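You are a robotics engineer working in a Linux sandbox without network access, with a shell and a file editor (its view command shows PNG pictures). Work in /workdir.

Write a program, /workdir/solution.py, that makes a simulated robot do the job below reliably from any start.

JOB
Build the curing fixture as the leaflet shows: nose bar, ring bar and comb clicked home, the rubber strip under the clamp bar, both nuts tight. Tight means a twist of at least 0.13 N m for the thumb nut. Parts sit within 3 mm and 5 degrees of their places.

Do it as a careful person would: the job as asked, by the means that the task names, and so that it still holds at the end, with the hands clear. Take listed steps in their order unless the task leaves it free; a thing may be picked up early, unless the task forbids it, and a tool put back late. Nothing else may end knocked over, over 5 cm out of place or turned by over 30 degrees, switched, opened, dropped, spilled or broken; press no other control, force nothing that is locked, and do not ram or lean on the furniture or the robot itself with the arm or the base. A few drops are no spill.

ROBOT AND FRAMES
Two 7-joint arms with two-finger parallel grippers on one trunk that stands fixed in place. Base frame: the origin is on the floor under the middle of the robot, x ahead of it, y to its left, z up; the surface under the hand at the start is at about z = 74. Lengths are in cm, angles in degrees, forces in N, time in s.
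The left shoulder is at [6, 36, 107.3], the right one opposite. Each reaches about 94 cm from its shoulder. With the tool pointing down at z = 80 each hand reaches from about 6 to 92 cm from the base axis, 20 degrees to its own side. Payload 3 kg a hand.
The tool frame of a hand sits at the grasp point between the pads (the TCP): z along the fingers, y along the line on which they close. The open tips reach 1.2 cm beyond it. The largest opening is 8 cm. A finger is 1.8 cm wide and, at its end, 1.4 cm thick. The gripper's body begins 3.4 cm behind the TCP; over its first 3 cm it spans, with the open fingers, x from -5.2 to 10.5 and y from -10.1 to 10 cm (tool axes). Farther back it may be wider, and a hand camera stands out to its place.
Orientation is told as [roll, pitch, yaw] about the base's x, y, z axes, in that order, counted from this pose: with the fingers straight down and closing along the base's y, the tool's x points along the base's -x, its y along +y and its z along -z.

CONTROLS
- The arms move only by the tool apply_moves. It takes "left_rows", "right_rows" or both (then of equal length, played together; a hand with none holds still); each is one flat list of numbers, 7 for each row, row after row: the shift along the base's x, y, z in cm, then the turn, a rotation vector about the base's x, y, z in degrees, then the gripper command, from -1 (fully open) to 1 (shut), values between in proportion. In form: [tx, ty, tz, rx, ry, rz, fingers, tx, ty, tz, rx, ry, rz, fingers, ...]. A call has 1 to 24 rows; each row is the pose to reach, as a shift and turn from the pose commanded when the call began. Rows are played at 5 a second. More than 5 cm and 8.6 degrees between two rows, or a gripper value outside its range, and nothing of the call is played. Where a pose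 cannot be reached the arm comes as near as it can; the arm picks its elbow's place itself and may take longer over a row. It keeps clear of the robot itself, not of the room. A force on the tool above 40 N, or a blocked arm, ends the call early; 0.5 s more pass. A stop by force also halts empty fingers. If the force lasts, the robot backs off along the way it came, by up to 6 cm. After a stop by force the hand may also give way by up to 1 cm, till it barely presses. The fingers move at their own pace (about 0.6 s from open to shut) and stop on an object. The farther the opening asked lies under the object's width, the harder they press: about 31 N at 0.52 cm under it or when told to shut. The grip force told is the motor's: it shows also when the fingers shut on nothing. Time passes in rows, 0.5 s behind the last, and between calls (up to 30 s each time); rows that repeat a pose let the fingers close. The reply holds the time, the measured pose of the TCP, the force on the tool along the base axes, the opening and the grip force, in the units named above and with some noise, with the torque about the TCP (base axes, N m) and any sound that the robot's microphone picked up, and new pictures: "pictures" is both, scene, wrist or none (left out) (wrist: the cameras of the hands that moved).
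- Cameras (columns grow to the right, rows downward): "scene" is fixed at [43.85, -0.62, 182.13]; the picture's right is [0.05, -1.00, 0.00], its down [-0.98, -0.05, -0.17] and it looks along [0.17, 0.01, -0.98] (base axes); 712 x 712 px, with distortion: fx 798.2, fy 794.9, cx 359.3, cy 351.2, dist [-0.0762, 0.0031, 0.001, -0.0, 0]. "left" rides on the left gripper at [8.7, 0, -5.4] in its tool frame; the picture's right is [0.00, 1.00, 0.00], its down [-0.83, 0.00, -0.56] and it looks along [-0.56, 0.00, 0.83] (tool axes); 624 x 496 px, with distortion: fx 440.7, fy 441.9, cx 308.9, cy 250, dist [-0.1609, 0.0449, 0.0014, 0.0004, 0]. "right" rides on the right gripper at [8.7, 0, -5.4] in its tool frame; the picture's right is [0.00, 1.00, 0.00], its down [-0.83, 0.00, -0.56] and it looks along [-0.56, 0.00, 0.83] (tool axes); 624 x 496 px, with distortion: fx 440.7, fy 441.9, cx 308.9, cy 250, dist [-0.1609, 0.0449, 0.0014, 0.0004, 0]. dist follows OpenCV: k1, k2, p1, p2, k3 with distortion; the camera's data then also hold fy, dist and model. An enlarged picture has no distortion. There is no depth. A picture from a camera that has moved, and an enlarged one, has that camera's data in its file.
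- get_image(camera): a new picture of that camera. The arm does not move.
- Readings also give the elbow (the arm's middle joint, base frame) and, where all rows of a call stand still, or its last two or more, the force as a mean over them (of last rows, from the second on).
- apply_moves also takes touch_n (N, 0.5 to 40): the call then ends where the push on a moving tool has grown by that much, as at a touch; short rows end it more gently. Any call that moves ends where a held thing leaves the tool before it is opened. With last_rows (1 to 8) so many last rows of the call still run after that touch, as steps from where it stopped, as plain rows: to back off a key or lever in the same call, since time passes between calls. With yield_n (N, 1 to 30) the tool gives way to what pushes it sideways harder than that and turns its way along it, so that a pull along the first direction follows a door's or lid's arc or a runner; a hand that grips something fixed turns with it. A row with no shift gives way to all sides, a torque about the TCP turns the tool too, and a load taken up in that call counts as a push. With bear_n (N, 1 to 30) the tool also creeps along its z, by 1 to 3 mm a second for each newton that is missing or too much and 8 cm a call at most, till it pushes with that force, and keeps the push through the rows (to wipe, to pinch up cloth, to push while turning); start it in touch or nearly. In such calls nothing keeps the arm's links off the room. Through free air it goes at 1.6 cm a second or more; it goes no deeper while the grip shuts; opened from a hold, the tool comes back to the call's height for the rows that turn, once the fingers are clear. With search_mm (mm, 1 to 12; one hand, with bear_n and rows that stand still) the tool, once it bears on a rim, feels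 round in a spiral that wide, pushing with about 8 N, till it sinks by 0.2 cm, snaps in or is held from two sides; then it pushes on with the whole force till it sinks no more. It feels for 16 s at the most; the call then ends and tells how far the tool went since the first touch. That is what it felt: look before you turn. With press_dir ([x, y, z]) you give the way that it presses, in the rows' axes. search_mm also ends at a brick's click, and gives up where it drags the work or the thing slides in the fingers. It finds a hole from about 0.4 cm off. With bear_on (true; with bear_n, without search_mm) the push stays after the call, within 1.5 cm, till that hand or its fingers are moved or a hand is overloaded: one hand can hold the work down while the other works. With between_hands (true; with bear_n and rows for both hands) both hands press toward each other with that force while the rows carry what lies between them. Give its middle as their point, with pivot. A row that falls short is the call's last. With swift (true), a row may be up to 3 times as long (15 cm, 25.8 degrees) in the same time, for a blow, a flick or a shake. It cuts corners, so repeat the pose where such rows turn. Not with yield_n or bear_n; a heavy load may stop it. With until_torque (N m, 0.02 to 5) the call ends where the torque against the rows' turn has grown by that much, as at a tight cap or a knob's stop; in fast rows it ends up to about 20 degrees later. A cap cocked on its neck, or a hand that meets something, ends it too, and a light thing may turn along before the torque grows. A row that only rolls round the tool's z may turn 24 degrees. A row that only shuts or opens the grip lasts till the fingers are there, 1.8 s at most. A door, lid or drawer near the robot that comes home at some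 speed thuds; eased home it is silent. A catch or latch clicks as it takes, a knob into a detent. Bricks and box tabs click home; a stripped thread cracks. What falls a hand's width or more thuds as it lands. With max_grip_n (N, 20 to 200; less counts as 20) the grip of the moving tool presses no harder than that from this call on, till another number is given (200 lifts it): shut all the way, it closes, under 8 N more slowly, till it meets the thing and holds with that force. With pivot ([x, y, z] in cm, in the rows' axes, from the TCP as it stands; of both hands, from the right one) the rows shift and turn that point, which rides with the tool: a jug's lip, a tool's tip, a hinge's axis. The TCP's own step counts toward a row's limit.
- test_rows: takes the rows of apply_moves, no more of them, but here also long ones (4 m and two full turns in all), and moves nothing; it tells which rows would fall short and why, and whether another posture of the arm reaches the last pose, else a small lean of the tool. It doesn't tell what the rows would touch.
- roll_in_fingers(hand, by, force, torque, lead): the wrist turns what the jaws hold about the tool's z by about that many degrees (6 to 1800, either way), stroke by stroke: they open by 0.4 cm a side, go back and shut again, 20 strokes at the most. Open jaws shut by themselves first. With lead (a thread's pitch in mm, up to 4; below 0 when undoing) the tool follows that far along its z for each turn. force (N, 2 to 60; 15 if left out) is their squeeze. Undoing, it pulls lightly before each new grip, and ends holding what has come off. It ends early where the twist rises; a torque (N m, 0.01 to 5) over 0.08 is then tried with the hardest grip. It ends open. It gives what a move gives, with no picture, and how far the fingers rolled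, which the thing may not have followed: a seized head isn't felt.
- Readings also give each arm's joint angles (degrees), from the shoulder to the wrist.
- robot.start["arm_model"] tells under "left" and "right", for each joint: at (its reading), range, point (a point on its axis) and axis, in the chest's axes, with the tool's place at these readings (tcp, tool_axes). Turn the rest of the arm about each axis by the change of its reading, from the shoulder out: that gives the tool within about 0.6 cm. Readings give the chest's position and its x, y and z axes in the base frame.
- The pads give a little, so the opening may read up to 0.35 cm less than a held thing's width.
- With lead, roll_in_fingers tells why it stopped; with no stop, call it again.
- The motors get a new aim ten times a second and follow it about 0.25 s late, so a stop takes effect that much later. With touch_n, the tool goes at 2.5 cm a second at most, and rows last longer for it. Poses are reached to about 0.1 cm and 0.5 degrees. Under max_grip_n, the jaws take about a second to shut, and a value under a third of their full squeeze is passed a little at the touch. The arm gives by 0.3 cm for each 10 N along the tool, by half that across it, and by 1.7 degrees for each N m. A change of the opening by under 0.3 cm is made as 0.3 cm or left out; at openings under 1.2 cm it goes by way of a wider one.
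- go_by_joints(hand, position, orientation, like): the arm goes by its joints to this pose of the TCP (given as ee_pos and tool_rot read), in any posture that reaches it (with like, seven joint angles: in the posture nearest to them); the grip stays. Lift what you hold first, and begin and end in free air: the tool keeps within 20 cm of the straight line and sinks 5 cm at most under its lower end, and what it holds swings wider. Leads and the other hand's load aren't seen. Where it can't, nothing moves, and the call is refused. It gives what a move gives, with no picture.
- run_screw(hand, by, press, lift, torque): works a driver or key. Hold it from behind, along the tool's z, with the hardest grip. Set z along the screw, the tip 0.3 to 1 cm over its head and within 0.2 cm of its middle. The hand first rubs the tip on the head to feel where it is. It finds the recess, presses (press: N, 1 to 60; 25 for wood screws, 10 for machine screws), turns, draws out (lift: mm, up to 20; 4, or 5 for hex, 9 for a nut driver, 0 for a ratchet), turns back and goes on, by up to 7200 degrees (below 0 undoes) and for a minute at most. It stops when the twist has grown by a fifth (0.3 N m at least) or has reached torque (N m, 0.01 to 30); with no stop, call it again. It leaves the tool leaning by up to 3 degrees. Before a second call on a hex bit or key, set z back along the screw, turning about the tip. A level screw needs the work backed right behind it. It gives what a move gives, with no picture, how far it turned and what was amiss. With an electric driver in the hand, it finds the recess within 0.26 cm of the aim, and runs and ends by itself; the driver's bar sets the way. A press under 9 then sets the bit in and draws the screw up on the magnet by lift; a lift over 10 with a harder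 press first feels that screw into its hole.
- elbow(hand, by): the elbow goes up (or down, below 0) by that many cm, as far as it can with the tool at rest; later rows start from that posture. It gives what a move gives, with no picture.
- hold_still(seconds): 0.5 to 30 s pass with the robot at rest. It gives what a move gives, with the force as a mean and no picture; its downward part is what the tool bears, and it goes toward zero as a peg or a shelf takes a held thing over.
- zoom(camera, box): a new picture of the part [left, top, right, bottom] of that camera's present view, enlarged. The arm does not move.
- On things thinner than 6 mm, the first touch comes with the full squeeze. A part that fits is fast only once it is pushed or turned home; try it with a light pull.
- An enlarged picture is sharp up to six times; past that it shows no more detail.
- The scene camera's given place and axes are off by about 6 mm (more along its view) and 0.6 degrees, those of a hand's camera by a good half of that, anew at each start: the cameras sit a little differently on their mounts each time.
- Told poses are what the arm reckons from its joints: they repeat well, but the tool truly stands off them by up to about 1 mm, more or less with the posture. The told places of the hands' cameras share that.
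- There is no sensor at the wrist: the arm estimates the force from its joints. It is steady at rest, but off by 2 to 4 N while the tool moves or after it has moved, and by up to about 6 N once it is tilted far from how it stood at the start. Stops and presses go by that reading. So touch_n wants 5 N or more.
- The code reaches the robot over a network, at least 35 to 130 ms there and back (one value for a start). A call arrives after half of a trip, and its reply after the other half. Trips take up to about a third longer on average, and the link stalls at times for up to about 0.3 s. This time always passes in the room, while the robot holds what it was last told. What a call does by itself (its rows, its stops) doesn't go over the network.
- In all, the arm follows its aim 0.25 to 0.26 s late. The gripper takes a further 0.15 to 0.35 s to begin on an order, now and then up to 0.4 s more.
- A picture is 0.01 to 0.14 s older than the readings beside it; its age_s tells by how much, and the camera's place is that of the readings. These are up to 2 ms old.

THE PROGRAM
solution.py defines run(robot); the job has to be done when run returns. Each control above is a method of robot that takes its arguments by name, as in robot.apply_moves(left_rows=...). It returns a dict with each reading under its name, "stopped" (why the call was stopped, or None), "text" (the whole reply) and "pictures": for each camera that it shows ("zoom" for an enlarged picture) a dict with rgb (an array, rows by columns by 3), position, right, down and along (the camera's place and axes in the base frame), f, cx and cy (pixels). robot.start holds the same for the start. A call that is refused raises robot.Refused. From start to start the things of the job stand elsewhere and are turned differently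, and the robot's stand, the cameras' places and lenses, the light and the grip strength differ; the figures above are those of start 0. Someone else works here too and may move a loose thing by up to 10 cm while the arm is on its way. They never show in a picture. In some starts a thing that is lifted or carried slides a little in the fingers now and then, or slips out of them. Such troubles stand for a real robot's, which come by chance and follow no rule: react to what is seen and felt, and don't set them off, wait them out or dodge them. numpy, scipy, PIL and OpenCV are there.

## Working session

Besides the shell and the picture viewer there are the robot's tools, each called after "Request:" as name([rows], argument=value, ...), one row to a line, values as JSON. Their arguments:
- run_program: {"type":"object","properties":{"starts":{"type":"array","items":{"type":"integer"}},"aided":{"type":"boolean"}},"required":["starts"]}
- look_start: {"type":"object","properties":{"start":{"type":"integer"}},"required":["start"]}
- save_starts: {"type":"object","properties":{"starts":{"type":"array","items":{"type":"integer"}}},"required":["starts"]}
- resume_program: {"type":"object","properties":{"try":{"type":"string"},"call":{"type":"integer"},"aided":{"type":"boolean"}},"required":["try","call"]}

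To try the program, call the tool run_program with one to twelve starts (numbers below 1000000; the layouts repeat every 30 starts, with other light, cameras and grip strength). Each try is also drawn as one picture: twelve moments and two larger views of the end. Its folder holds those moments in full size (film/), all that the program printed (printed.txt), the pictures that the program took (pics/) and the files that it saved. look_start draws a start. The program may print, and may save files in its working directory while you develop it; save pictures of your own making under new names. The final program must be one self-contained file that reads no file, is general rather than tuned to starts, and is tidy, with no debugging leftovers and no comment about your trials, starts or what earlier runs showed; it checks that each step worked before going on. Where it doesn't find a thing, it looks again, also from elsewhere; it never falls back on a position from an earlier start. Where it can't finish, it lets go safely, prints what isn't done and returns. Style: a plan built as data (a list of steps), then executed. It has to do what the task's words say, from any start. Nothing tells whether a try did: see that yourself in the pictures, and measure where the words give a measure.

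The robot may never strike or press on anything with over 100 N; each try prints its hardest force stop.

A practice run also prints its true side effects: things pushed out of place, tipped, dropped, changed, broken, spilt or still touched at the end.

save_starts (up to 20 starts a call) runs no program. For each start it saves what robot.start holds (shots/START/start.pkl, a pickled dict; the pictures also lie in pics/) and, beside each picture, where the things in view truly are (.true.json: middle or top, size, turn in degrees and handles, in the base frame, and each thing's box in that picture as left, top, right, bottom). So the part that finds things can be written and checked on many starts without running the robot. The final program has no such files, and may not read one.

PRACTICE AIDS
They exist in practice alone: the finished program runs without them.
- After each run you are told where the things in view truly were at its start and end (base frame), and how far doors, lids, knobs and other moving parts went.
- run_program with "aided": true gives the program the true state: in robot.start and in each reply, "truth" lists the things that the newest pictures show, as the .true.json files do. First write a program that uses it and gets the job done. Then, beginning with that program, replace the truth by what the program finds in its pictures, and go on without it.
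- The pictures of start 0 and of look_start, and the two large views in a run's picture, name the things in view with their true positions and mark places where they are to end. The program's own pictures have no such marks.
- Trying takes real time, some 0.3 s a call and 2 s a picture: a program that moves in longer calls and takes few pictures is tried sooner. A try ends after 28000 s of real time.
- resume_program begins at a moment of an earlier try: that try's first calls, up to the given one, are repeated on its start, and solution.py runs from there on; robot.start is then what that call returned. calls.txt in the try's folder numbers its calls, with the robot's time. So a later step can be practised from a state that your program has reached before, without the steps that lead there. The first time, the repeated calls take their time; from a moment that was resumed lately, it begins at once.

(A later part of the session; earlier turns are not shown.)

```bash
cd /workdir && cat src/f_place.py src/g_handle.py
```

```text
# ---------------------------------------------------------------- getting about and looking

PARKED = {hand: shift(58, 37 * SIDE[hand], 104) @ DOWN for hand in HANDS}
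LOOKOUTS = ((50, 22), (78, 30), (78, 8), (50, 0), (50, -24), (78, -34), (78, -10))
MORE_LOOKOUTS = ((64, -14), (66, -36), (52, -36), (48, -12), (48, 12), (52, 38), (66, 38), (64, 14))
CLEARANCE = 1.6         # of a travelling hand over what it passes
GOOD_FIT = 0.5          # share of a shape's edges that a picture has to show


class Workplace:
    """Moves the hands over the bench and keeps track of what lies on it."""

    def __init__(self, robot):
        self.arms = Arms(robot)
        self.bench = Bench()
        self.calibrated = set()     # hands

    def route(self, hand, goal):
        """Poses from over the hand to over the goal that clear all things; round the leaflet if need be."""
        arms = self.arms
        heights = widened(self.bench.heights(), 1.8)
        points = outline(max(arms.asked[hand], arms.opening(hand)), arms.load[hand])
        ends = [arms.aim[hand], goal]
        drawn_back = [shift(x=min(0, 54 - pose[0, 3])) @ pose for pose in ends]
        routes = []
        for detour, stops in ((0, ends), (3, [ends[0], *drawn_back, ends[1]])):
            poses = [pose for a, b in zip(stops, stops[1:]) for pose in sweep(hand, a, b)]
            floor = max(pose[2, 3] - headroom(heights, points, pose) for pose in poses) + CLEARANCE
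            cost = max(floor, min(pose[2, 3] for pose in ends)) + detour
            routes.append((cost, [at_height(pose, max(pose[2, 3], floor)) for pose in poses]))
        return min(routes, key=lambda route: route[0])[1]

    def travel(self, hand, goal, alone=True):
        arms = self.arms
        if alone:
            self.park(other(hand))
        poses = self.route(hand, goal)
        for stage in (poses[:1], poses, [goal]):
            if len(stage) > 1 or difference(arms.aim[hand], stage[0])[0] > 0.05:
                arms.move(hand, *stage)
        arms.lift_elbow(hand)
        distance, angle = difference(arms.pose(hand), goal)
        if distance > 1.0 or angle > 4:
            raise Trouble(f"the {hand} hand does not get where it was sent")

    def park(self, hand):
        if difference(self.arms.aim[hand], PARKED[hand])[0] > 1.5:
            self.travel(hand, PARKED[hand], alone=False)
            self.arms.unwind(hand)

    def look_over(self, x, y):
        """Studies the bench round this point from high up."""
        x, y = np.clip(x, 48, 80), np.clip(y, -36, 38)
        arms, hand = self.arms, self.arms.free_hand((x, y))
        if not arms.load[hand]:
            arms.asked[hand] = 8.0
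        self.travel(hand, viewpoint((x, y, BENCH), 0, np.interp(x, (50, 78), (20, 5)), 44))
        self.bench.study(arms.look(hand, past_load=True), hand, lambda points: arms.look(hand, points, past_load=True))

    def open_posts(self, hand, tools):
        """Those of the tool's poses that the hand gets to at ease and clear of all things."""
        heights, points = widened(self.bench.heights(), 1.8), outline(8.0)
        return [tool for tool in tools if comfortable(hand, tool) and headroom(heights, points, tool) > CLEARANCE]

    def trace(self, kind, x, y):
        """Looks at the things round this point from three sides, for a part that lies on or against others."""
        arms, point = self.arms, np.array([x, y, BENCH + 2])
        self.locate(PLATE)
        posts = {hand: self.open_posts(hand, [viewpoint(point, easy_yaw(hand, point) + swing, 0, 27)
                                              for swing in range(-120, 121, 20)]) for hand in HANDS}
        hand = max(HANDS, key=lambda hand: len(posts[hand]) + SIDE[hand] * y / 10)
        if len(posts[hand]) < 3:
            return
        if hand not in self.calibrated and self.posts_round_plate(hand):
            self.calibrate(hand)
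        views, arms.asked[hand] = [], 8.0
        for k in (0, len(posts[hand]) // 2, -1):
            self.travel(hand, posts[hand][k])
            views.append(arms.look(hand, corners(shift(*point), np.array([11, 11, 2]))))
        self.bench.trace(views, kind, x, y)

    def survey(self):
        for place in LOOKOUTS:
            self.look_over(*place)
        for kind in KINDS:
            self.locate(kind)

    def searches(self, kind):
        """The ways to look for a thing, each (action, arguments): first where it was last, then all over."""
        last = [thing.pose[:2, 3] for thing in self.bench.of_kind(kind) if not thing.sure]
        yield from ((self.look_over, place) for place in last)
        if last and kind is not PLATE:
            yield from ((self.trace, (kind, *place)) for place in last + [self.plate().pose[:2, 3]])
        yield from ((self.look_over, place) for place in MORE_LOOKOUTS + LOOKOUTS)
        if kind is not PLATE:
            yield from ((self.trace, (kind, *thing.pose[:2, 3])) for thing in self.bench.things()[::-1])

    def locate(self, kind):
        """All loose things of this kind."""
        bench, searches = self.bench, self.searches(kind)
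        count = kind.count - sum(seat.kind is kind for seat in bench.mounted)
        while len(found := [thing for thing in bench.of_kind(kind) if thing.sure]) < count:
            action, arguments = next(searches, (None, ()))
            if not action:
                raise Trouble(f"the {kind.name} is nowhere to be seen")
            action(*arguments)
        bench.parts = [part for part in bench.parts if part.sure or part.kind is not kind]
        return found

    def plate(self):
        return self.locate(PLATE)[0]

    def sight(self, view, thing, span, blockers=()):
        """Corrects the pose of a thing on the bench from a close view."""
        pose, thing.score = fit_resting(view, thing, span, blockers)
        thing.sure = thing.score > GOOD_FIT
        if not thing.sure:
            raise Trouble(f"the {thing.kind.name} is not where it was")
        thing.pose = pose

    def sight_plate(self, hand, view):
        """The plate's exact pose in a close view."""
        plate, blockers = self.bench.plate, self.arms.load_solids(hand)
        self.sight(view, plate, 0.75, blockers)
        for seat in plate.mounted:
            blockers += seat.kind.shape.placed_solids(plate.pose @ seat.pose(seat.foot), 0.04)
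        exact = fit_pose([view], PLATE.shape, plate.pose, [1, 1, 0.05, 0.1, 0.1, 3], blockers, (0.12, 0.08, 0.05))
        plate.pose = level(exact, plate.resting_height)
        return exact

    def posts_round_plate(self, hand):
        """Poses of the tool that see the plate from all round, or none where the hand gets to too few."""
        middle, posts = self.plate().pose[:3, 3], []
        for swing, pitch, aside in ((85, 0, 0), (0, 20, 7), (0, 20, -7), (-85, 0, 0)):
            tools = [viewpoint(middle, easy_yaw(hand, middle) + swing * share, pitch, 23) @ shift(y=aside)
                     for share in (1, 0.75, 0.5, 0.25)]
            posts += self.open_posts(hand, tools)[:1]
        return posts if len(posts) >= 3 else []

    def calibrate(self, hand):
        """Finds how the hand's camera truly sits, from views of the plate from all round."""
        arms, plate, posts = self.arms, self.plate(), self.posts_round_plate(hand)
        if not posts:
            raise Trouble(f"the {hand} hand does not get round the plate")
        views, seen = [], []
        for post in posts:
            self.travel(hand, post)
            view = arms.look(hand, corners(plate.pose, plate.size / 2 + 1.5))
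            pose = fit_plate(view, plate, 2.1)
            plate.sure = support([view], plate.shape, pose) > GOOD_FIT
            if not plate.sure:
                raise Trouble("the plate is not where it was")
            views.append(view)
            seen.append(inverse(view.pose) @ pose)
        plate.pose, arms.mount[hand] = fit_mount(views, seen, plate)
        self.calibrated.add(hand)


# ---------------------------------------------------------------- handling loose things

WORK_SITE = np.array([49.0, 0.0])   # where both hands work at ease
LOOK_HEIGHT = 8.5                   # of the hand over its grip, for a close look
LEANS = (0, 15, -15, 24, -28, -38, -46)     # of the tool, toward its camera
FINGER_ROOM = 1.4                   # by which the fingers open wider than a thing
PUSH_GAP = 0.55                     # between the fingers and a thing, before a push
PAD_POINTS = box_points((-0.8, 0, -0.7), (0.8, 0, 1.1), 0.2)


def grip_pose(thing, yaw=0, lean=0):
    """The tool's pose in the frame of the thing that it takes; deep where that grip is not the one to build with."""
    deep = thing.kind is not PLATE and (lean or thing.roll or thing.fallen)
    height = (0.25 if deep else thing.kind.grip_height) - thing.size[2] / 2
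    return shift(0, POCKET_Y * (thing.kind is PLATE), height) @ turn(z=yaw) @ shift(x=lean / 60) @ leaning(lean)


def set_down_lean(thing, pose):
    """The tool's lean that best levels a thing held at this pose, or stands a nut up; and the tilt that is left."""
    up = (pose @ turn(x=thing.roll * (thing.kind is NUT)))[:3, 2]
    lean = np.clip(np.degrees(np.arctan2(-up[0], -up[2])), min(LEANS), max(LEANS))
    return lean, np.degrees(np.arccos(np.clip(leaning(lean)[2, :3] @ up, -1, 1)))


def bites(thing, tool):
    """Whether enough of a pad lies against the thing's side; a nut's side touches it along a line."""
    points = carry(inverse(thing.pose @ turn(x=thing.roll)) @ tool, PAD_POINTS)
    if thing.kind is NUT:
        return np.sum((np.hypot(*points.T[:2]) < 0.15) & (np.abs(points[:, 2] - 0.2) < 0.45)) >= 3
    return np.sum(np.all(np.abs(points) < np.divide(thing.kind.size, 2), axis=1)) >= 6


def grips(thing):
    """The ways to take a thing, each (cost, pose of the tool).

    A nut that is not upright is taken with a steep lean, so that leaning the other way tips it up by a quarter turn.
    """
    yaws, places = (0, 180), [0]
    if thing.kind is NUT:
        yaws = range(0, 360, 20) if thing.round and thing.pose[2, 2] > 0.98 else (90, 270)
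    elif thing.kind is not PLATE:
        ends = [thing.size[0] / 2 + beyond for beyond in (-0.3, 0.45) if thing.fallen]
        places += [side * along for along in (1.5, 2.8, 3.6, *ends) for side in (-1, 1)]
    raises = [0] if thing.kind is PLATE else np.arange(0, thing.size[2], 0.25)
    for yaw, along, lean, higher in itertools.product(yaws, places, LEANS, raises):
        spot = thing.pose @ shift(along)
        tool = level(spot, spot[2, 3] + higher) @ grip_pose(thing, yaw, lean)
        if bites(thing, tool):
            tilt = set_down_lean(thing, inverse(tool) @ thing.pose)[1] if thing.kind is NUT else 0
            yield 10 * bool(along or lean) + abs(along) + abs(lean + 13) / 6 + 8 * higher + tilt, tool


def pushes(thing, side, along):
    """The ways to set the shut fingers behind a thing, to push it toward this side of its own; each (cost, tool)."""
    middle = thing.pose @ shift(along)
    start = level(middle, max(middle[2, 3] - (0.5 if thing.kind is PLATE else 0.25), BENCH + 0.2)) @ turn(z=side)
    asides, raises = ((0, -0.9, 0.9), np.arange(0, thing.size[2] / 2, 0.3)) if thing.fallen else ([0], [0])
    fingers, solids = outline(0.0)[len(HAND_POINTS):], thing.shape.placed_solids(thing.pose)
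    for yaw, lean, aside, higher in itertools.product(range(0, 360, 45 if thing.fallen else 15), LEANS, asides, raises):
        tool = start @ shift(-20, aside, higher) @ turn(z=yaw) @ leaning(lean)
        gap = first_hits(carry(tool, fingers), start[:3, 0], solids).min()
        if gap < 20:
            cost = abs(wrap(yaw, 90)) / 12 + abs(lean) / 8 + 3 * abs(aside) + 4 * higher
            yield cost, shift(*(gap - PUSH_GAP) * start[:3, 0]) @ tool


def shoved(thing, along, way):
    """Where a thing ends that is pushed this way; pushed off its middle, it swings about a point on the other side."""
    if not along:
        return shift(*way) @ thing.pose
    pivot = thing.pose @ shift(-thing.size[0] ** 2 / 12 / along)
    x, y, _ = carry(inverse(pivot), carry(thing.pose, (along, 0, 0)) + way)
    return pivot @ turn(z=np.degrees(np.arctan(y / x))) @ inverse(pivot) @ thing.pose


def strain(hand, tool):
    return abs(swivel(hand, tool)) / 60 + max(0, stretch(hand, tool) - 55) / 5 + max(0, 15 - wrist_bend(hand, tool)) / 8


def crowding(hand, tool, wall):
    """How near a pose brings the arm to a wall on the right: by its wrist, or by a lean that swings its elbow out."""
    return 5 * max(0, wall + 16 - carry(tool, WRIST)[1]) + 6 * max(0, tool[1, 2]) * (hand == "right")


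@dataclass
class Push:
    thing: Thing
    way: np.ndarray
    end: np.ndarray     # the pose that the thing should have afterwards
    hand: str
    tool: np.ndarray


class Obstacles:
    """What a hand has to keep clear of: the surroundings, and these things with a margin round them."""

    def __init__(self, surroundings, things, margin):
        solids = solids_of(things)
        self.surroundings = surroundings
        self.frames = np.reshape([inverse(pose) for pose, _ in solids], (-1, 4, 4))
        self.halves = np.reshape([half + (margin, margin, 0.1) for _, half in solids], (-1, 1, 3))

    def clear(self, points, tool):
        """Whether no point of the hand lies in or under anything."""
        if headroom(self.surroundings, points, tool) < 0.1:
            return False
        frames, low = self.frames @ tool, points[carry(tool, points)[:, 2] < BENCH + 9]
        local = low @ frames[:, :3, :3].transpose(0, 2, 1) + frames[:, None, :3, 3]
        local[..., :2] = np.abs(local[..., :2])
        return not np.all(local < self.halves, axis=2).any()

    def admit(self, points, tool):
        """Whether the hand can come down to this pose."""
        return all(self.clear(points, tool @ shift(z=-back)) for back in (0, 1, 3, LOOK_HEIGHT))


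def fit_across(view, load, pose, reaches):
    """The pose of a held thing, corrected at its height only."""
    return fit_pose([view], load.shape, pose, [0.5, 0.1, 0, 0, 0, not load.round], reaches=reaches)


def fit_freely(view, load, pose):
    """The pose that a held thing seems to have, with the play that the fingers leave it."""
    spread = [0.3, 0.03, 0.3, 0.5, 2, 0.3 * (not load.round)]
    return fit_pose([view], load.shape, pose, spread, reaches=(0.08, 0.05, 0.05))


def fit_held(view, load, expected):
    """The pose of a thing that has just been taken, the pose that it seems to have, and how well that fits."""
    fits = []
    for along in (0, 0.25, -0.25):      # teeth and stripes let a fit catch beside the true place
        pose = fit_across(view, load, expected @ shift(along), (0.25, 0.15, 0.08, 0.05))
        seen = fit_freely(view, load, pose)
        fits.append((pose, seen, support([view], load.shape, seen) - abs(along) / 5))
    return max(fits, key=lambda fit: fit[2])


def held_squarely(load):
    return load.sure and abs(load.pose[0, 3]) < 0.7 and load.pose[2, 2] < -0.9985

< truncated lines 299-337 >
...hing and goes down to the tool's pose beside it; gives that in the thing's frame."""
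        arms = self.arms
        if thing.round and not thing.fallen:
            thing.pose = shift(*thing.pose[:3, 3]) @ turn(z=heading(tool @ DOWN))
        grip = inverse(thing.pose) @ tool
        arms.asked[hand] = 8.0
        self.travel(hand, tool @ shift(z=-LOOK_HEIGHT))
        if not thing.fallen:
            view = arms.look(hand, corners(thing.pose, thing.size / 2 + 1.6))
            self.sight(view, thing, 1.2)
            rival = thing.kind in (COMB, NUT) and identify(view, list(postures(thing.kind, thing.pose)))
            unlike = rival and (rival.roll != thing.roll or difference(rival.pose, thing.pose)[1] > 20)
            if unlike and rival.score > thing.score:
                self.bench.note(rival)
                raise Trouble(f"the {thing.kind.name} lies otherwise than it seemed from afar")
        thing.sure = False
        arms.asked[hand] = opening
        arms.move(hand, thing.pose @ grip @ shift(z=-3), step=1.5)
        arms.descend(hand, thing.pose @ grip)
        arms.settle(hand, thing.pose @ grip)
        return grip

    def pick(self, *things):
        """Lifts the first of the things that the fingers get at, or else makes room; fallen parts go first."""
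        things = self.bench.fallen_parts() or things
        for thing in things:
            if choice := self.choose_grip(thing, self.bench.others(thing)):
                hand, tool, _ = choice
                self.failed.append(tool)
                self.take(hand, thing, self.approach(thing, *choice))
                self.failed.pop()
                self.bench.remove(thing)
                return self.arms.rise(hand, 2.5)
        self.make_room(things[0])

    def take(self, hand, thing, grip):
        """Shuts the fingers, which centre the thing, and notes how it sits between them."""
        arms = self.arms
        if thing.fallen:
            arms.grip(hand, max(thing.size[1:]), under=1.4)
        else:
            arms.grip(hand, thing.width)
        tool = arms.pose(hand)
        pose = at_height(tool @ inverse(grip), thing.pose[2, 3])
        load = arms.load[hand] = Thing(thing.kind, inverse(tool) @ pose, thing.roll, mounted=thing.mounted, sure=False)
        if thing.fallen or (thing.kind is NUT and thing.roll):
            return
        view = arms.look(hand)
        pose, seen, score = fit_held(view, load, pose)
        load.pose, load.in_view = inverse(tool) @ pose, (inverse(view.pose) @ pose, inverse(view.pose) @ seen)
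        load.sure = score > GOOD_FIT
        if load.kind.striped and load.roll % 180 == 0:
            load.roll = 0 if shows_stripes(view, load.size, seen) else 180

    def sight_load(self, hand, view):
        """Corrects the pose of the load from a view; raises where it has slid too far in the fingers."""
        load, tool = self.arms.load[hand], self.arms.pose(hand)
        pose, first_seen = (view.pose @ pose for pose in load.in_view)
        sunk = search_pose([view], load.shape, first_seen @ shift(z=-0.4), grid(z=(0.4, 0.03)), 0.03)
        fits = [fit_freely(view, load, start) for start in (first_seen, sunk)]
        stayed, slid = (support([view], load.shape, fit) for fit in fits)
        seen = fits[int(slid > stayed + 0.05)]
        if np.any(np.abs(offset(first_seen, seen)[::2]) > (0.1, 0.15, 1.5)):
            pose = seen @ inverse(first_seen) @ pose
        load.pose = inverse(tool) @ fit_across(view, load, pose, (0.08, 0.05))
        load.sure = max(stayed, slid) > GOOD_FIT
        if not held_squarely(load):
            raise Trouble(f"the {load.kind.name} has slid in the fingers")

    def free_spot(self, hand, keep_free):
        """A pose of the tool that sets its load down flat in the open, where either hand can take it again."""
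        arms = self.arms
        load = arms.load[hand]
        room, from_tall = (field[::8, ::8] for field in self.bench.room(self.bench.things()))
        spots = GROUND[::8, ::8, :2]
        from_hand, from_site, from_plate = (np.linalg.norm(spots - place, axis=2)
                                            for place in (arms.aim[hand][:2, 3], WORK_SITE, keep_free))
        cost = (from_hand / 10 + from_site / 5
                + 2 * np.maximum(0, 18 - from_plate) + np.maximum(0, 16 - from_tall) + 3 * np.maximum(0, 7 - room))
        cost[(room < load.size[0] / 2 + 0.8) | (from_plate < 15)] = np.inf
        leant = leaning(set_down_lean(load, load.pose)[0])
        opening = arms.opening(hand) + FINGER_ROOM
        points, obstacles = outline(opening, load), Obstacles(self.bench.surroundings(), self.bench.things(), 0.55)
        lowest = min(carry(leant, points)[:, 2].min(), -0.3)
        leant = shift(*-(leant @ load.pose)[:2, 3], BENCH - lowest) @ leant
        best = zip(*np.unravel_index(np.argsort(cost, axis=None)[:40], cost.shape))
        options = [(cost[index], shift(*spots[index]) @ turn(z=yaw) @ leant)
                   for index in best if cost[index] < np.inf for yaw in range(0, 360, 30)]
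        choice = self.cheapest(options, lambda tool: obstacles.admit(points, shift(z=0.2) @ tool), [hand])
        if not choice:
            raise Trouble(f"there is no free spot for the {load.kind.name}")
        return choice[1]

    def put_down(self, hand, tool):
        """Lowers the load toward this pose of the tool till it touches the bench, and lets go."""
        arms = self.arms
        self.travel(hand, shift(z=2.5) @ tool)
        arms.move(hand, shift(z=-0.15) @ tool, step=0.3, touch_n=8)
        thing = arms.release(hand, FINGER_ROOM)
        thing.pose, thing.sure = level(thing.pose, thing.resting_height), thing.sure and thing.pose[2, 2] > 0.99
        self.bench.note(thing)
        arms.rise(hand, 4)

    def put_aside(self, hand, keep_free=None):
        keep_free = self.plate().pose[:2, 3] if keep_free is None else keep_free
        self.put_down(hand, self.free_spot(hand, keep_free))

    def open_pushes(self, pushed):
        """The pushes on a thing that run into nothing, best first."""
        bench, points, margin = self.bench, outline(0.0), 0.05 if pushed.fallen else 0.35
        surroundings, others = bench.surroundings(), bench.others(pushed)
        around, at_start = Obstacles(surroundings, others, margin), Obstacles(surroundings, bench.things(), margin)
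        foot = BENCH + 2 if pushed.kind is PLATE else corners(pushed.pose, pushed.size / 2)[:, 2].min()
        blocked = bench.unsafe() | (stacked(surroundings, others, margin - 0.05) > foot + 0.3)
        places = [(side, 0) for side in range(0, 360, 30 if pushed.kind is NUT else 90)]
        if pushed.kind not in (NUT, PLATE):
            places += itertools.product((90, 270), (-2.8, 2.8))
        options = []
        for side, along in places:
            starts = [start for start in pushes(pushed, side, along) if at_start.admit(points, start[1])]
            slants = (0,) if pushed.kind is NUT or along else (0, -25, 25)
            lengths = (2, 3.5) if along else (1, 2, 4, 7, 10) if pushed.fallen else (3, 6, 10)
            for slant, length in itertools.product(slants, lengths):
                way = length * turn(z=heading(pushed.pose) + side + slant)[:3, 0]
                cost = (3 * (side % 180 == 0 and pushed.kind is not NUT) + abs(slant) / 10 + abs(length - 6) / 2
                        + apart(shoved(pushed, along, way), shift(*WORK_SITE)) / 4)
                options.append((cost, along, way, starts))
        for _, along, way, starts in sorted(options, key=lambda option: option[0]):
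            path = [way * share for share in np.linspace(0, 1.1, 8)]
            overlaps = [np.sum(blocked & footprint(shoved(pushed, along, step), pushed.size / 2)) for step in path]
            if max(overlaps) < overlaps[0] + 5 and (choice := self.cheapest(
                    starts, lambda tool: all(around.clear(points, shift(*step) @ tool) for step in path))):
                yield Push(pushed, way, shoved(pushed, along, way), *choice)

    def choose_push(self, thing):
        """A push on the thing or a neighbour after which it can be gripped, or else one that brings it nearer."""
        near = sorted(self.bench.things(), key=lambda each: apart(each.pose, thing.pose))
        site, nearer = shift(*WORK_SITE), []
        on_plate = thing.pose[2, 3] > BENCH + PLATE_HEIGHT
        for pushed in [thing] if on_plate else [each for each in near if apart(each.pose, thing.pose) < 14]:
            for push in self.open_pushes(pushed):
                moved = replace(pushed, pose=push.end)
                others = [moved if each is pushed else each for each in self.bench.others(thing)]
                if self.choose_grip(moved if pushed is thing else thing, others):
                    return push
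                if on_plate or (pushed.kind is not PLATE and apart(push.end, site) < apart(pushed.pose, site) - 0.3):
                    nearer.append(push)
        if not nearer:
            raise Trouble(f"the fingers do not get at the {thing.kind.name}")
        return nearer[0]

    def make_room(self, thing):
        """Pushes a thing that cannot be gripped where it lies, or its neighbour, into the open with the finger tips."""
        arms = self.arms
        try:
            push = self.choose_push(thing)
            hand, gap = push.hand, PUSH_GAP * unit(push.way)
            self.failed.append(push.tool)
            self.approach(push.thing, hand, push.tool, 0.0)
            arms.move(hand, shift(*push.way + gap) @ arms.aim[hand], step=0.5, touch_n=12)
            push.thing.pose = push.end
            arms.move(hand, shift(*-gap) @ arms.aim[hand])
            arms.rise(hand, 5)
        finally:
            thing.sure = False

    def searches(self, kind):
        """When all looking has failed, the plate is pushed aside: the part may have slid under it."""
        yield from super().searches(kind)
        if kind is not PLATE:
            place = self.plate().pose[:2, 3]
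            yield self.make_room, [Thing(kind, shift(*place, BENCH + kind.size[2] / 2), fallen=True)]
            yield self.look_over, place
            yield self.trace, (kind, *place)

    def roll_over(self, hand):
        """Turns the load a quarter about its length: the other hand takes its end, rolls, and gives it back."""
        arms, helper, side = self.arms, other(hand), SIDE[hand]
        load = arms.load[hand]
        self.travel(hand, shift(47, self.plate().pose[1, 3] + 20 * side, 92.5) @ turn(z=-90 * side) @ DOWN)
        self.sight_load(hand, arms.look(hand))
        middle = carry(arms.pose(hand), load.pose[:3, 3])
        end = shift(*middle) @ shift(y=-side * (load.size[0] / 2 - 0.4)) @ turn(x=90 * side) @ DOWN
        arms.asked[helper] = load.size[2] + 1.9
        elbow_in = shift(56, -26 * side, 92) @ DOWN     # by way of this pose the helper's elbow does not swing out
        self.travel(helper, elbow_in, alone=False)
        self.travel(helper, end @ shift(z=-8), alone=False)
        try:
            arms.move(helper, end @ shift(z=-3))
            arms.descend(helper, end)
            arms.settle(helper, end)
            arms.grip(helper, load.size[2])
            part = arms.release(hand, 2.3)
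            quarter = 90 if part.roll < 0 else -90
            rolled = end @ turn(z=quarter * np.sign(part.pose[:3, 0] @ end[:3, 2]))
            part.roll = int(wrap(part.roll + quarter))
            arms.load[helper] = Thing(part.kind, inverse(rolled) @ part.pose, part.roll, sure=False)
            arms.move(helper, rolled)
            view = arms.look(hand)
            hiding = finger_solids(arms.pose(helper), arms.opening(helper))
            part.pose = fit_pose([view], part.shape, part.pose, [0.2, 0.2, 0.2, 1, 1, 1], hiding)
            part.pose = level(part.pose, part.pose[2, 3])
            grip = grip_pose(part, 0 if part.pose[:3, 0] @ arms.aim[hand][:3, 0] < 0 else 180)
            arms.settle(hand, part.pose @ grip)
            self.take(hand, part, grip)
            arms.load[helper] = None
        finally:
            if not arms.load[helper]:
                arms.set_fingers(helper, 3.5)
            arms.move(helper, arms.aim[helper] @ shift(z=-9), end @ shift(z=-9))
            self.travel(helper, elbow_in, alone=False)

    def fetch(self, kind):
        """Ends with one hand holding a part of this kind upright by its middle, and tells which."""
        for _ in range(12):
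            hand = self.holder()
            load = hand and self.arms.load[hand]
            if not load:
                self.pick(*self.locate(kind))
            elif load.kind is not kind or not held_squarely(load):
                self.put_aside(hand)
            elif load.roll:
                self.roll_over(hand)
            else:
                return hand
        raise Trouble(f"the {kind.name} cannot be got into a good grip")

    def choose_site(self):
        """Where the plate should stand, and the parts that lie in its way there."""
        plate, parts = self.bench.plate, self.bench.parts
        room, from_tall = self.bench.room([])
        spots = GROUND[..., :2]
        farther = np.max([np.linalg.norm(spots - shoulder(hand)[:2], axis=2) for hand in HANDS], axis=0)
        outside = np.maximum(0, np.abs(spots - (51, 0)) - (5, 9)).sum(2) + np.maximum(0, farther - 62)
        cost = (np.linalg.norm(spots - WORK_SITE, axis=2) / 4 + 5 * outside
                + 3 * np.maximum(0, 19 - from_tall) + 10 * np.maximum(0, 9.5 - room))
        body = np.ones(np.int32(plate.size[:2] / CELL) | 1, np.uint8)
        gaps = [distance_to(cv2.dilate(np.uint8(footprint(part.pose, part.size / 2)), body) > 0) for part in parts]
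        for gap in gaps:
            cost += 6 * (gap < 3) + np.maximum(0, 7 - gap) / 3
        best = np.unravel_index(cost.argmin(), cost.shape)
        site = shift(*spots[best], plate.resting_height)
        return site, [part for part, gap in zip(parts, gaps) if gap[best] < 3]

    def place_plate(self):
        """Stands the plate square before the robot, where both hands get at it from all sides."""
        for _ in range(16):
            hand = self.holder()
            load = hand and self.arms.load[hand]
            if not load:
                for kind in KINDS:
                    self.locate(kind)
                plate = self.plate()
                self.site, in_the_way = self.choose_site()
                placed = apart(plate.pose, self.site) < 3 and abs(wrap(heading(plate.pose), 180)) < 20
                if placed and not self.bench.fallen_parts():
                    return
                self.pick(*in_the_way or [plate])
            elif load.kind is PLATE:
                tools = [self.site @ turn(z=yaw) @ inverse(load.pose) for yaw in (0, 180)]
                self.put_down(hand, min(tools, key=lambda tool: strain(hand, tool)))
            else:
                self.put_aside(hand, self.site[:2, 3])
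        raise Trouble("the plate cannot be brought to a free place")
```

```bash
cd /workdir && ls runs/053_start260; sed -n '/stand the comb/,$p' runs/053_start260/log.txt | cut -c1-230 | head -90
```

```text
calls.txt
film
film.png
log.txt
o001_ring.jpg
o002_plate.jpg
o003_nose.jpg
o004_load.jpg
o005_plate.jpg
o006_load.jpg
o007_plate.jpg
o008_plate.jpg
o009_plate.jpg
o010_ring.jpg
o011_load.jpg
o012_plate.jpg
o013_load.jpg
o014_plate.jpg
o015_plate.jpg
o016_plate.jpg
o017_comb.jpg
o018_comb.jpg
o020_comb.jpg
o021_comb.jpg
o022_comb.jpg
o023_load.jpg
o024_load.jpg
o025_plate.jpg
o026_load.jpg
o027_plate.jpg
o028_plate.jpg
o029_plate.jpg
pics
printed.txt
solution.py
state0024.pkl
state0056.pkl
state0066.pkl
state0077.pkl
state0106.pkl
state0115.pkl
state0143.pkl
state0156.pkl
state0684.pkl
state0691.pkl
t019.jpg
t019.pkl
t030.jpg
t030.pkl
t031.jpg
t031.pkl
stand the comb in its pocket
 push comb ('comb', array([-2.57,  1.55]), 'right', '(80.93,-5.21,74.55 h58.9)', '(78.36,-3.67,74.55 h58.9)')
  [255s #156] approach comb  right [ -0.13  -2.44   1.21 -15.69 -20.45 -73.83] open 0.0 -82 69.1
  [265s #159] sight comb 90 0.78 (80.57,-5.76,74.55 h59.1) moved [-0.66  0.03  0.19] o017
  [276s #166] look_over 78 -4
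  [279s #169] note comb 90 0.70 (78.39,-4.27,74.55 h68.2) True
 push comb ('comb', array([-3.25,  1.3 ]), 'right', '(78.39,-4.27,74.55 h68.2)', '(77.36,-3.43,74.55 h33.2)')
  [279s #169] approach comb  right [ -2.8   -2.22   1.14 -11.77 -11.77 -89.44] open 0.0 -88 67.5
  [294s #171] sight comb 90 0.78 (78.27,-4.31,74.55 h68.3) moved [-0.08  0.1   0.07] o018
  [306s #179] look_over 77 -3
  [320s #187] note comb 90 0.85 (75.32,-3.00,74.57 h62.2) True
 trace comb 0.91 0.85 90 (-25.94,-3.09,-2.13 h-117.8) tilt [ 0.   -0.06] t019
  [320s #187] approach comb FALLEN right [ 0.   -0.06  0.9   3.61  0.05  0.  ] open 3.27 -8 68.9
  [344s #194] take right comb w 1.7 pose [ 0.   -0.   -0.86 -3.61 -0.05 -0.  ] seen-pose () False [0.4, 0.37, 0.38] roll 90 stripes 1.0
  [345s #195] put_down right comb (47.60,12.40,75.50 h-90.0)
  [359s #199] apply_moves right {'touch_n': 8} pos [47.64, 12.41, 75.7] F [2.4, 1.4, 0.7] w 1.7   stopped in row 9 (right hand): the force on the tool changed by as much as was asked; the 
  [360s #200] note comb 90 0.00 (47.64,12.41,74.55 h90.1) False
  [362s #201] look_over 48 12
  [370s #206] note comb 90 0.97 (47.57,12.19,74.55 h90.1) True
  [370s #206] approach comb  right [ 0.   0.   0.9  0.  -0.   0. ] open 3.2 -4 56.0
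  [380s #209] sight comb 90 0.81 (47.71,12.35,74.55 h90.2) moved [ 0.15 -0.14  0.18] o020
  [388s #214] take right comb w 1.7 pose [-0.02 -0.07 -0.89  0.   -0.    0.27] seen-pose [ 0.01 -0.    0.02 -0.04 -0.63 -0.04] True [0.95, 0.64, 0.59] roll 90 stripes 0.0
  [389s #215] apply_moves right {} pos [47.65, 12.33, 77.95] F [0.8, 1.5, -1.6] w 0.0   stopped in row 2 (right hand): the held thing left the tool; the commanded pose is now the
  the comb slipped out of the right hand
  [389s #215] note comb 90 0.00 (47.72,12.30,74.55 h90.4) False
  [395s #217] look_over 49 -6
  [399s #220] note plate 0 0.89 (49.55,-6.03,76.70 h179.6) True
  [399s #221] note comb 90 0.94 (47.66,12.37,74.55 h90.2) True
  [399s #221] approach comb  right [ 0.   0.   0.9  0.  -0.   0. ] open 3.2 -4 56.2
  [409s #223] sight comb 90 0.81 (47.69,12.33,74.55 h90.3) moved [-0.04 -0.02  0.08] o021
  [418s #228] take right comb w 1.7 pose [ 0.01 -0.08 -0.87 -0.   -0.    0.31] seen-pose [ 0.01 -0.    0.01 -0.05 -0.47 -0.03] True [0.92, 0.6, 0.59] roll 90 stripes 0.0
  [419s #229] apply_moves right {} pos [47.67, 12.27, 77.92] F [1.4, -0.5, -2.4] w 0.0   stopped in row 2 (right hand): the held thing left the tool; the commanded pose is now the
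  the comb slipped out of the right hand
  [419s #229] note comb 90 0.00 (47.75,12.28,74.55 h90.4) False
  [425s #231] look_over 50 -6
  [428s #234] note plate 0 0.90 (49.55,-6.04,76.70 h179.6) True
  [428s #235] note comb 90 0.93 (47.69,12.35,74.55 h90.2) True
  [428s #235] approach comb  right [ 0.   0.   0.9  0.  -0.   0. ] open 3.2 -4 56.2
  [439s #237] sight comb 90 0.81 (47.74,12.31,74.55 h90.2) moved [-0.04 -0.06  0.04] o022
  [446s #242] take right comb w 1.7 pose [-0.02 -0.06 -0.89  0.   -0.    0.32] seen-pose [ 0.01 -0.    0.01 -0.05 -0.58 -0.03] True [0.93, 0.6, 0.59] roll 90 stripes 0.0
  [452s #246] load comb True [0.9, 0.9] corr [ 0.01 -0.03 -0.02  0.01 -0.    0.09] o023
  [474s #262] take right comb w 1.04 pose [ 0.31 -0.07 -1.11 -0.    0.   -0.02] seen-pose [-0.13 -0.    0.09  0.08  1.12 -0.04] True [0.75, 0.84, 0.83] roll 0 stripes 1.0
  [490s #269] load comb True [0.62, 0.71] corr [-0.06  0.06 -0.37 -0.09  0.1   0.02] o024
  [490s #269] sight plate 0 0.97 (49.46,-6.07,76.70 h179.6) moved [ 0.09  0.03 -0.03] o025
  [492s #273] load comb True [0.8, 0.71] corr [ 0.03  0.02  0.44 -0.06  0.77  0.09] o026
  [492s #273] sight plate 0 0.97 (49.50,-6.06,76.70 h179.5) moved [-0.02 -0.02 -0.07] o027
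  [495s #276] lower right (49.24,-4.66,78.81 h179.5) mouth 0.42
  [497s #277] apply_moves right {'bear_n': 10} pos [49.34, -4.65, 78.95] F [0.7, -1.5, 10.9] w 1.04  snap 
  [497s #277] lowered to [-0.1   0.01 -0.14  0.11 -0.04  0.03]
  [499s #279] note comb 0 0.00 (49.62,-4.63,77.92 h-0.4) False
  [502s #282] sight plate 0 0.95 (49.45,-6.06,76.70 h179.7) moved [0.07 0.02 0.03] o028
  [502s #282] seat comb foot None [0.6]
  [505s #284] sight plate 0 0.85 (49.49,-6.08,76.70 h179.7) moved [-0.02  0.01 -0.02] o029
  [505s #284] seat comb foot None [0.64]
  [505s #284] look_over 50 -5
  [520s #292] note comb 0 0.70 (49.46,-4.64,77.88 h0.1) True
 trace comb 0.46 0.70 0 (0.04,-1.42,1.18 h-179.7) tilt [-0.01  0.15] t030
  [520s #292] approach comb FALLEN right [-0.01  0.2   1.28 -8.71 -0.44  0.03] open 2.76 -81 45.4
  [543s #299] take right comb w 1.04 pose [ 0.    0.   -1.29  8.71  0.44 -0.03] seen-pose () False [0.62, 0.67, 0.69] roll 0 stripes 1.0
  [544s #300] put_down right comb (47.60,12.39,76.26 h-90.0)
  [552s #305] apply_moves right {'touch_n': 8} pos [47.58, 12.35, 79.19] F [1.4, 0.8, -0.7] w 1.04   stopped in row 3 (right hand): the force on the tool changed by as much as was asked; the 
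  [554s #306] note comb 0 0.00 (47.58,12.36,74.90 h89.7) False
  [555s #307] look_over 48 12
  [563s #311] note plate 0 0.91 (48.94,12.19,76.70 h-90.4) True
  [583s #318] note comb 0 0.67 (47.47,12.16,77.91 h89.7) True
 trace comb 0.51 0.67 0 (-0.01,-1.50,1.21 h-179.9) tilt [-0.   -0.03] t031
  [583s #318] approach comb FALLEN right [-0.   -0.03  1.3   1.47 -0.17 -0.  ] open 2.55 -5 55.3
  [610s #326] take right comb w 1.04 pose [-0.    0.   -1.19 -1.47  0.17  0.  ] seen-pose () False [0.62, 0.61, 0.62] roll 0 stripes 1.0
  [610s #327] put_down right comb (49.20,-6.80,76.10 h-90.0)
  [615s #330] apply_moves right {} pos [49.19, -6.89, 78.98] F [0.8, 1.2, -1.1] w 1.04   stopped in row 1 (right hand): the force on the tool passed its limit at 40 N (the reading
  the right arm was stopped: stopped in row 1 (right hand): the force on the tool passed its limit at 40 N (the readings are from after the stop); the commanded pose is now the measured one
  [620s #332] look_over 49 12
  [623s #334] look_over 64 -14
  [626s #336] look_over 66 -36
  [632s #339] look_over 52 -36
  [633s #341] look_over 48 -12
  [639s #344] look_over 48 12
  [642s #346] look_over 52 38
  [645s #349] look_over 66 38
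  [648s #352] look_over 64 14
  [652s #354] look_over 50 22
  [653s #356] look_over 78 30
  [656s #359] look_over 78 8
  [660s #361] look_over 50 0
  [662s #363] look_over 50 -24
  [668s #366] look_over 78 -34
  [671s #368] look_over 78 -10
  the plate is nowhere to be seen
  [676s #371] look_over 49 12
  [679s #373] look_over 64 -14
```

```bash
cd /workdir && cat src/a_geom.py src/b_shapes.py
```

```text
"""Builds the curing fixture of the leaflet with two arms and their hand cameras."""
import itertools
from dataclasses import dataclass, field, replace

import cv2
import numpy as np
from scipy import ndimage
from scipy.optimize import least_squares
from scipy.spatial.transform import Rotation


class Trouble(Exception):
    """Something did not turn out as the step expected."""


# ---------------------------------------------------------------- poses (4 x 4, cm, degrees)


def shift(x=0.0, y=0.0, z=0.0):
    pose = np.eye(4)
    pose[:3, 3] = x, y, z
    return pose


def turn(x=0.0, y=0.0, z=0.0):
    """The pose that turns by this rotation vector."""
    pose = np.eye(4)
    pose[:3, :3] = cv2.Rodrigues(np.radians([x, y, z]).astype(float))[0]
    return pose


def nudge(six):
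    """The pose made of a shift (first three numbers) and a rotation vector (last three)."""
    return shift(*six[:3]) @ turn(*six[3:])


def inverse(pose):
    back = np.eye(4)
    back[:3, :3] = pose[:3, :3].T
    back[:3, 3] = -pose[:3, :3].T @ pose[:3, 3]
    return back


def carry(pose, points):
    return np.asarray(points, float) @ pose[:3, :3].T + pose[:3, 3]


def rotation_vector(pose):
    return Rotation.from_matrix(pose[:3, :3]).as_rotvec(degrees=True)


def offset(a, b):
    """The six numbers that nudge pose a onto pose b."""
    step = inverse(a) @ b
    return np.r_[step[:3, 3], rotation_vector(step)]


def difference(a, b):
    """Distance and angle between two poses."""
    six = offset(a, b)
    return np.linalg.norm(six[:3]), np.linalg.norm(six[3:])


def apart(a, b):
    """Distance between two poses, seen from above."""
    return np.linalg.norm((a - b)[:2, 3])


def heading(pose):
    """Direction of the pose's x axis, seen from above."""
    return np.degrees(np.arctan2(pose[1, 0], pose[0, 0]))


def at_height(pose, z):
    return shift(z=z - pose[2, 3]) @ pose


def level(pose, z):
    return shift(pose[0, 3], pose[1, 3], z) @ turn(z=heading(pose))


def unit(vectors):
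    vectors = np.asarray(vectors, float)
    return vectors / np.maximum(np.linalg.norm(vectors, axis=-1, keepdims=True), 1e-9)


def wrap(angle, period=360.0):
    return (angle + period / 2) % period - period / 2


def corners(pose, half):
    return carry(pose, np.array(list(itertools.product((-1, 1), repeat=3))) * half)


def box_points(low, high, step):
    """Points all over the surface of a box."""
    axes = [np.linspace(a, b, 1 + int(np.ceil((b - a) / step))) for a, b in zip(low, high)]
    points = np.array(list(itertools.product(*axes)))
    return points[(np.isclose(points, low) | np.isclose(points, high)).any(1)]


DOWN = turn(y=180)      # the tool with its fingers straight down and closing along y


# ---------------------------------------------------------------- the kit, as the leaflet draws it

BENCH = 74.0            # height of the bench top
PLATE_HEIGHT = 2.7      # of the plate's face over the bench
STUD_HEIGHT = 2.44      # over the plate's face, like the next two
PIN_HEIGHT = 0.73
POCKET_HEIGHT = 0.62
POCKET_WIDTH = 1.76
POCKET_Y = -1.4
THREAD_PITCH = 0.08
TIPPED = 52             # the roll of a nut that rests on the edges of its collar and its head
TIPPED_SIZE = (1.88, 2.2, 1.82)
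GREY = (0.18, 0.09, 0.35)   # a colour: log of red over green, of blue over green and of brightness, less the bench's


class Shape:
    """Edge points to look for in pictures, and boxes that hide what lies behind them."""

    def __init__(self):
        self.points, self.tangents = np.zeros((0, 3)), np.zeros((0, 3))
        self.radii = np.zeros(0)        # not 0 on a rod, whose edge lies this far to the side
        self.solids = []

    def add(self, points, tangents, radius=0.0):
        self.points = np.vstack([self.points, points])
        self.tangents = np.vstack([self.tangents, unit(np.broadcast_to(tangents, np.shape(points)))])
        self.radii = np.r_[self.radii, np.full(len(points), radius)]

    def line(self, a, b, radius=0.0, step=0.2):
        a, b = np.array(a, float), np.array(b, float)
        count = max(1, round(np.linalg.norm(b - a) / step))
        self.add(a + np.outer((np.arange(count) + 0.5) / count, b - a), b - a, radius)

    def rectangle(self, half_x, low_y, high_y, z):
        for x in (-half_x, half_x):
            self.line((x, low_y, z), (x, high_y, z), step=0.12)
        for y in (low_y, high_y):
            self.line((-half_x, y, z), (half_x, y, z))

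    def circle(self, x, y, z, radius, count):
        angle = np.linspace(0, 2 * np.pi, count, endpoint=False)
        c, s = np.cos(angle), np.sin(angle)
        self.add(np.c_[x + radius * c, y + radius * s, np.full(count, z)], np.c_[-s, c, np.zeros(count)])

    def rod(self, x, y, low, high, radius):
        for side in (-radius, radius):
            self.line((x, y, low), (x, y, high), side, step=0.12)

    def solid(self, low, high):
        self.solids.append((shift(*np.add(low, high) / 2), np.subtract(high, low) / 2))

    def cylinder(self, low, high, radius):
        half = np.array([0.96 * radius, 0.26 * radius, (high - low) / 2])
        self.solids += [(shift(z=(low + high) / 2) @ turn(z=angle), half) for angle in range(0, 180, 30)]

    def placed_solids(self, pose, grow=0.0):
        return [(pose @ place, half + grow) for place, half in self.solids]

    def joined(self, other, pose):
        """A new shape: this one with the other one added at the pose."""
        shape = Shape()
        shape.points = np.vstack([self.points, carry(pose, other.points)])
        shape.tangents = np.vstack([self.tangents, other.tangents @ pose[:3, :3].T])
        shape.radii = np.r_[self.radii, other.radii]
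        shape.solids = self.solids + other.placed_solids(pose)
        return shape


def plate_shape():
    """Origin in the middle of the face; x along the bars, y toward the nose bar's pins."""
    shape = Shape()
    for z in (0, -0.7):
        shape.line((-5.0, -6.19, z), (5.0, -6.19, z))
        shape.line((-4.4, 6.19, z), (4.4, 6.19, z))
        for s in (-1, 1):
            shape.line((5.49 * s, -5.7, z), (5.49 * s, -0.1, z))
            shape.line((5.49 * s, 0, z), (4.89 * s, 1.2, z))
            shape.line((4.89 * s, 1.3, z), (4.89 * s, 5.7, z))
    for s in (-1, 1):
        for x, y in ((4.0, 4.8), (2.7, 1.6)):
            shape.rod(s * x, y, 0.08, 0.5, 0.25)
            shape.circle(s * x, y, PIN_HEIGHT, 0.155, 10)
            shape.solid((s * x - 0.12, y - 0.12, 0), (s * x + 0.12, y + 0.12, PIN_HEIGHT))
        shape.rod(4.2 * s, -4.7, 0.1, STUD_HEIGHT - 0.3, 0.255)
        shape.circle(4.2 * s, -4.7, STUD_HEIGHT, 0.15, 10)
        shape.solid((4.2 * s - 0.15, -4.85, 0), (4.2 * s + 0.15, -4.55, STUD_HEIGHT))
    front, back = POCKET_Y - POCKET_WIDTH / 2, POCKET_Y + POCKET_WIDTH / 2
    for z in (0, POCKET_HEIGHT):
        shape.rectangle(4.63, front, back, z)
    shape.solid((-5.49, -6.19, -0.7), (5.49, 0, 0))
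    shape.solid((-4.89, -6.19, -0.7), (4.89, 6.19, 0))
    for s in (-1, 1):
        shape.solid((-4.63, POCKET_Y + 0.78 * s - 0.1, 0), (4.63, POCKET_Y + 0.78 * s + 0.1, POCKET_HEIGHT))
        shape.solid((4.53 * s - 0.1, front, 0), (4.53 * s + 0.1, back, POCKET_HEIGHT))
    return shape


def bar_shape(size, hole_x, hole_radius):
    half = np.array(size) / 2 - 0.01
    shape = Shape()
    for z in (-half[2], half[2]):
        shape.rectangle(half[0], -half[1], half[1], z)
        for s in (-1, 1):
            shape.circle(s * hole_x, 0, z, hole_radius, 20)
    for sx, sy in itertools.product((-1, 1), repeat=2):
        shape.line(half * (sx, sy, -1), half * (sx, sy, 1), step=0.15)
    shape.solid(-half, half)
    return shape


def comb_shape():
    """Teeth along +z."""
    shape = Shape()
    for s in (-1, 1):
        shape.line((-4.2, 0.52 * s, -0.87), (4.2, 0.52 * s, -0.87))
        for x, z in ((4.27, -0.87), (4.3, 0.4)):
            shape.line((x * s, -0.45, z), (x * s, 0.45, z), step=0.12)
        for x in (-4.3, 4.3):
            shape.line((x, 0.54 * s, -0.8), (x, 0.54 * s, 0.4), step=0.12)
    for x in np.arange(-8, 9) * 0.526:
        for s in (-1, 1):
            shape.line((x + 0.085 * s, -0.45, 0.88), (x + 0.085 * s, 0.45, 0.88), step=0.45)
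            for y in (-0.54, 0.54):
                shape.line((x + 0.1 * s, y, 0.45), (x + 0.1 * s, y, 0.8))
    shape.solid((-4.3, -0.54, -0.87), (4.3, 0.54, 0.87))
    return shape


def nut_shape():
    """A knurled head on a collar, with the thread along z."""
    shape = Shape()
    for z, radius, count in ((0.7, 0.277, 24), (0.7, 0.92, 48), (-0.3, 0.92, 48), (-0.7, 0.54, 32), (-0.7, 0.33, 24)):
        shape.circle(0, 0, z, radius, count)
    for low, high, radius in ((-0.3, 0.7, 0.92), (-0.7, -0.3, 0.54)):
        shape.rod(0, 0, low + 0.08, high - 0.08, radius + 0.015)
        shape.cylinder(low, high, radius)
    return shape


@dataclass(eq=False)
class Kind:
    """A kind of part: origin in its middle, x along it, z up when it is built in."""
    name: str
    size: tuple
    shape: Shape
    colour: tuple
    rolls: tuple            # the turns about x in which it can lie and look different
    grip_height: float      # of the finger tips over its foot
    striped: bool = False   # on its upper face
    count: int = 1


def bar(name, size, hole_x, colour, grip_height=0.25, striped=False):
    return Kind(name, size, bar_shape(size, hole_x, 0.29), colour, (0, 90), grip_height, striped)


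NOSE_BAR = bar("nose bar", (9.3, 2.0, 0.9), 4.0, GREY, striped=True)
RING_BAR = bar("ring bar", (8.04, 1.22, 0.9), 2.7, (0.33, -0.61, 0.0), 0.5, striped=True)
STRIP = bar("rubber strip", (10.4, 1.62, 0.8), 4.2, (0.68, -0.31, 0.0))
CLAMP_BAR = bar("clamp bar", (10.4, 1.6, 0.8), 4.2, (-0.17, 0.54, -0.16))
COMB = Kind("comb", (8.6, 1.1, 1.8), comb_shape(), GREY, (0, 90, -90, 180), 0.85)
NUT = Kind("thumb nut", (1.88, 1.88, 1.4), nut_shape(), GREY, (0, TIPPED, 90, 180), 0.55, count=2)
PLATE = Kind("plate", (11.0, 12.4, 2 * PLATE_HEIGHT), plate_shape(), (0.38, 0.14, -0.3), (0,), PLATE_HEIGHT + 0.15)
KINDS = (PLATE, NOSE_BAR, RING_BAR, COMB, STRIP, CLAMP_BAR, NUT)


@dataclass(eq=False)
class Thing:
    """A part somewhere; it lies rolled about the x axis of its pose."""
    kind: Kind
    pose: np.ndarray
    roll: int = 0
    score: float = 0.0      # how well a picture bore it out
    mounted: list = field(default_factory=list)     # of the plate: the seats that have their parts
    sure: bool = True       # False where it may have moved since it was seen
    fallen: bool = False    # may lie askew, on or against other things
    in_view: tuple = ()     # of a load: its pose in the camera's frame, and how the camera saw it at that pose

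    @property
    def size(self):
        if self.roll == TIPPED:
            return np.array(TIPPED_SIZE)
        return np.abs(turn(x=self.roll)[:3, :3]) @ self.kind.size

    @property
    def round(self):
        return self.kind is NUT and self.roll % 180 == 0

    @property
    def on_edge(self):
        return self.kind is NUT and not self.round

    @property
    def width(self):
        """Where the fingers take it; they take the plate by the comb's pocket."""
        across = level(self.pose, 0)[:3, 1] @ self.pose[:3, :3]
        return {PLATE: POCKET_WIDTH, NUT: NUT.size[0]}.get(self.kind, np.abs(across) @ self.size)

    @property
    def resting_height(self):
        return BENCH + self.size[2] / 2

    @property
    def shape(self):
        shape = Shape().joined(self.kind.shape, turn(x=self.roll))
        for seat in self.mounted:
            shape = shape.joined(seat.kind.shape, seat.pose(seat.foot))
        return shape

    def pieces(self):
        """The boxes that it takes up, each (colour, pose, half size)."""
        if self.kind is not PLATE:
            return [(self.kind.colour, self.pose, self.size / 2)]
        pieces = []
        for pose, half in PLATE.shape.placed_solids(self.pose):
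            if half[:2].max() < 0.2:    # a pin or stud, of which the shape has only the core
                half = np.r_[0.26, 0.26, half[2]]
            pieces.append((PLATE.colour if half[1] > 2 else GREY, pose, half))
        for seat in self.mounted:
            pieces.append((seat.kind.colour, self.pose @ seat.pose(seat.foot), np.divide(seat.kind.size, 2)))
        return pieces


def postures(kind, pose):
    """The things of this kind that rest on the bench in some way at about this pose."""
    for roll in kind.rolls:
        thing = Thing(kind, pose, roll)
        for yaw in range(0, 360, 90 if kind is PLATE else 45 if thing.on_edge else 360):
            yield Thing(kind, level(pose, thing.resting_height) @ turn(z=yaw), roll)


def fallen(kind, pose, score):
    """The thing whose shape has this pose."""
    if kind is NUT:
        x, y, z = pose[:3, 2]
        pose = shift(*pose[:3, 3]) @ turn(z=np.degrees(np.arctan2(x, -y))) @ turn(x=np.degrees(np.arccos(z)))
    roll = max((0, 90, 180, -90), key=lambda roll: (pose @ turn(x=-roll))[2, 2])
    return Thing(kind, pose @ turn(x=-roll), roll, score, fallen=True)


@dataclass(frozen=True)
class Seat:
    """A part's place on the plate."""
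    kind: Kind
    x: float
    y: float
    foot: float     # height of the part's foot over the plate's face when it is home
    laid: float     # the same when it has only been laid on
    mouth: float    # height of the pins, studs or pocket that take it
    drop: float = 0.0   # it is let go this much higher, where the fingers have room to open

    def pose(self, foot):
        return shift(self.x, self.y, foot + self.kind.size[2] / 2)


NOSE_SEAT = Seat(NOSE_BAR, 0, 4.8, 0.07, 0.2, PIN_HEIGHT)
RING_SEAT = Seat(RING_BAR, 0, 1.6, 0.07, 0.2, PIN_HEIGHT, drop=0.33)
COMB_SEAT = Seat(COMB, 0, POCKET_Y, 0.07, 0.2, POCKET_HEIGHT)
STRIP_SEAT = Seat(STRIP, 0, -4.7, 0.0, 0.0, STUD_HEIGHT)
CLAMP_SEAT = Seat(CLAMP_BAR, 0, -4.7, 0.8, 0.8, STUD_HEIGHT)
NUT_SEATS = [Seat(NUT, x, -4.7, 1.66, 2.12, STUD_HEIGHT) for x in (-4.2, 4.2)]
CLICK_SEATS = [NOSE_SEAT, RING_SEAT, COMB_SEAT]
```

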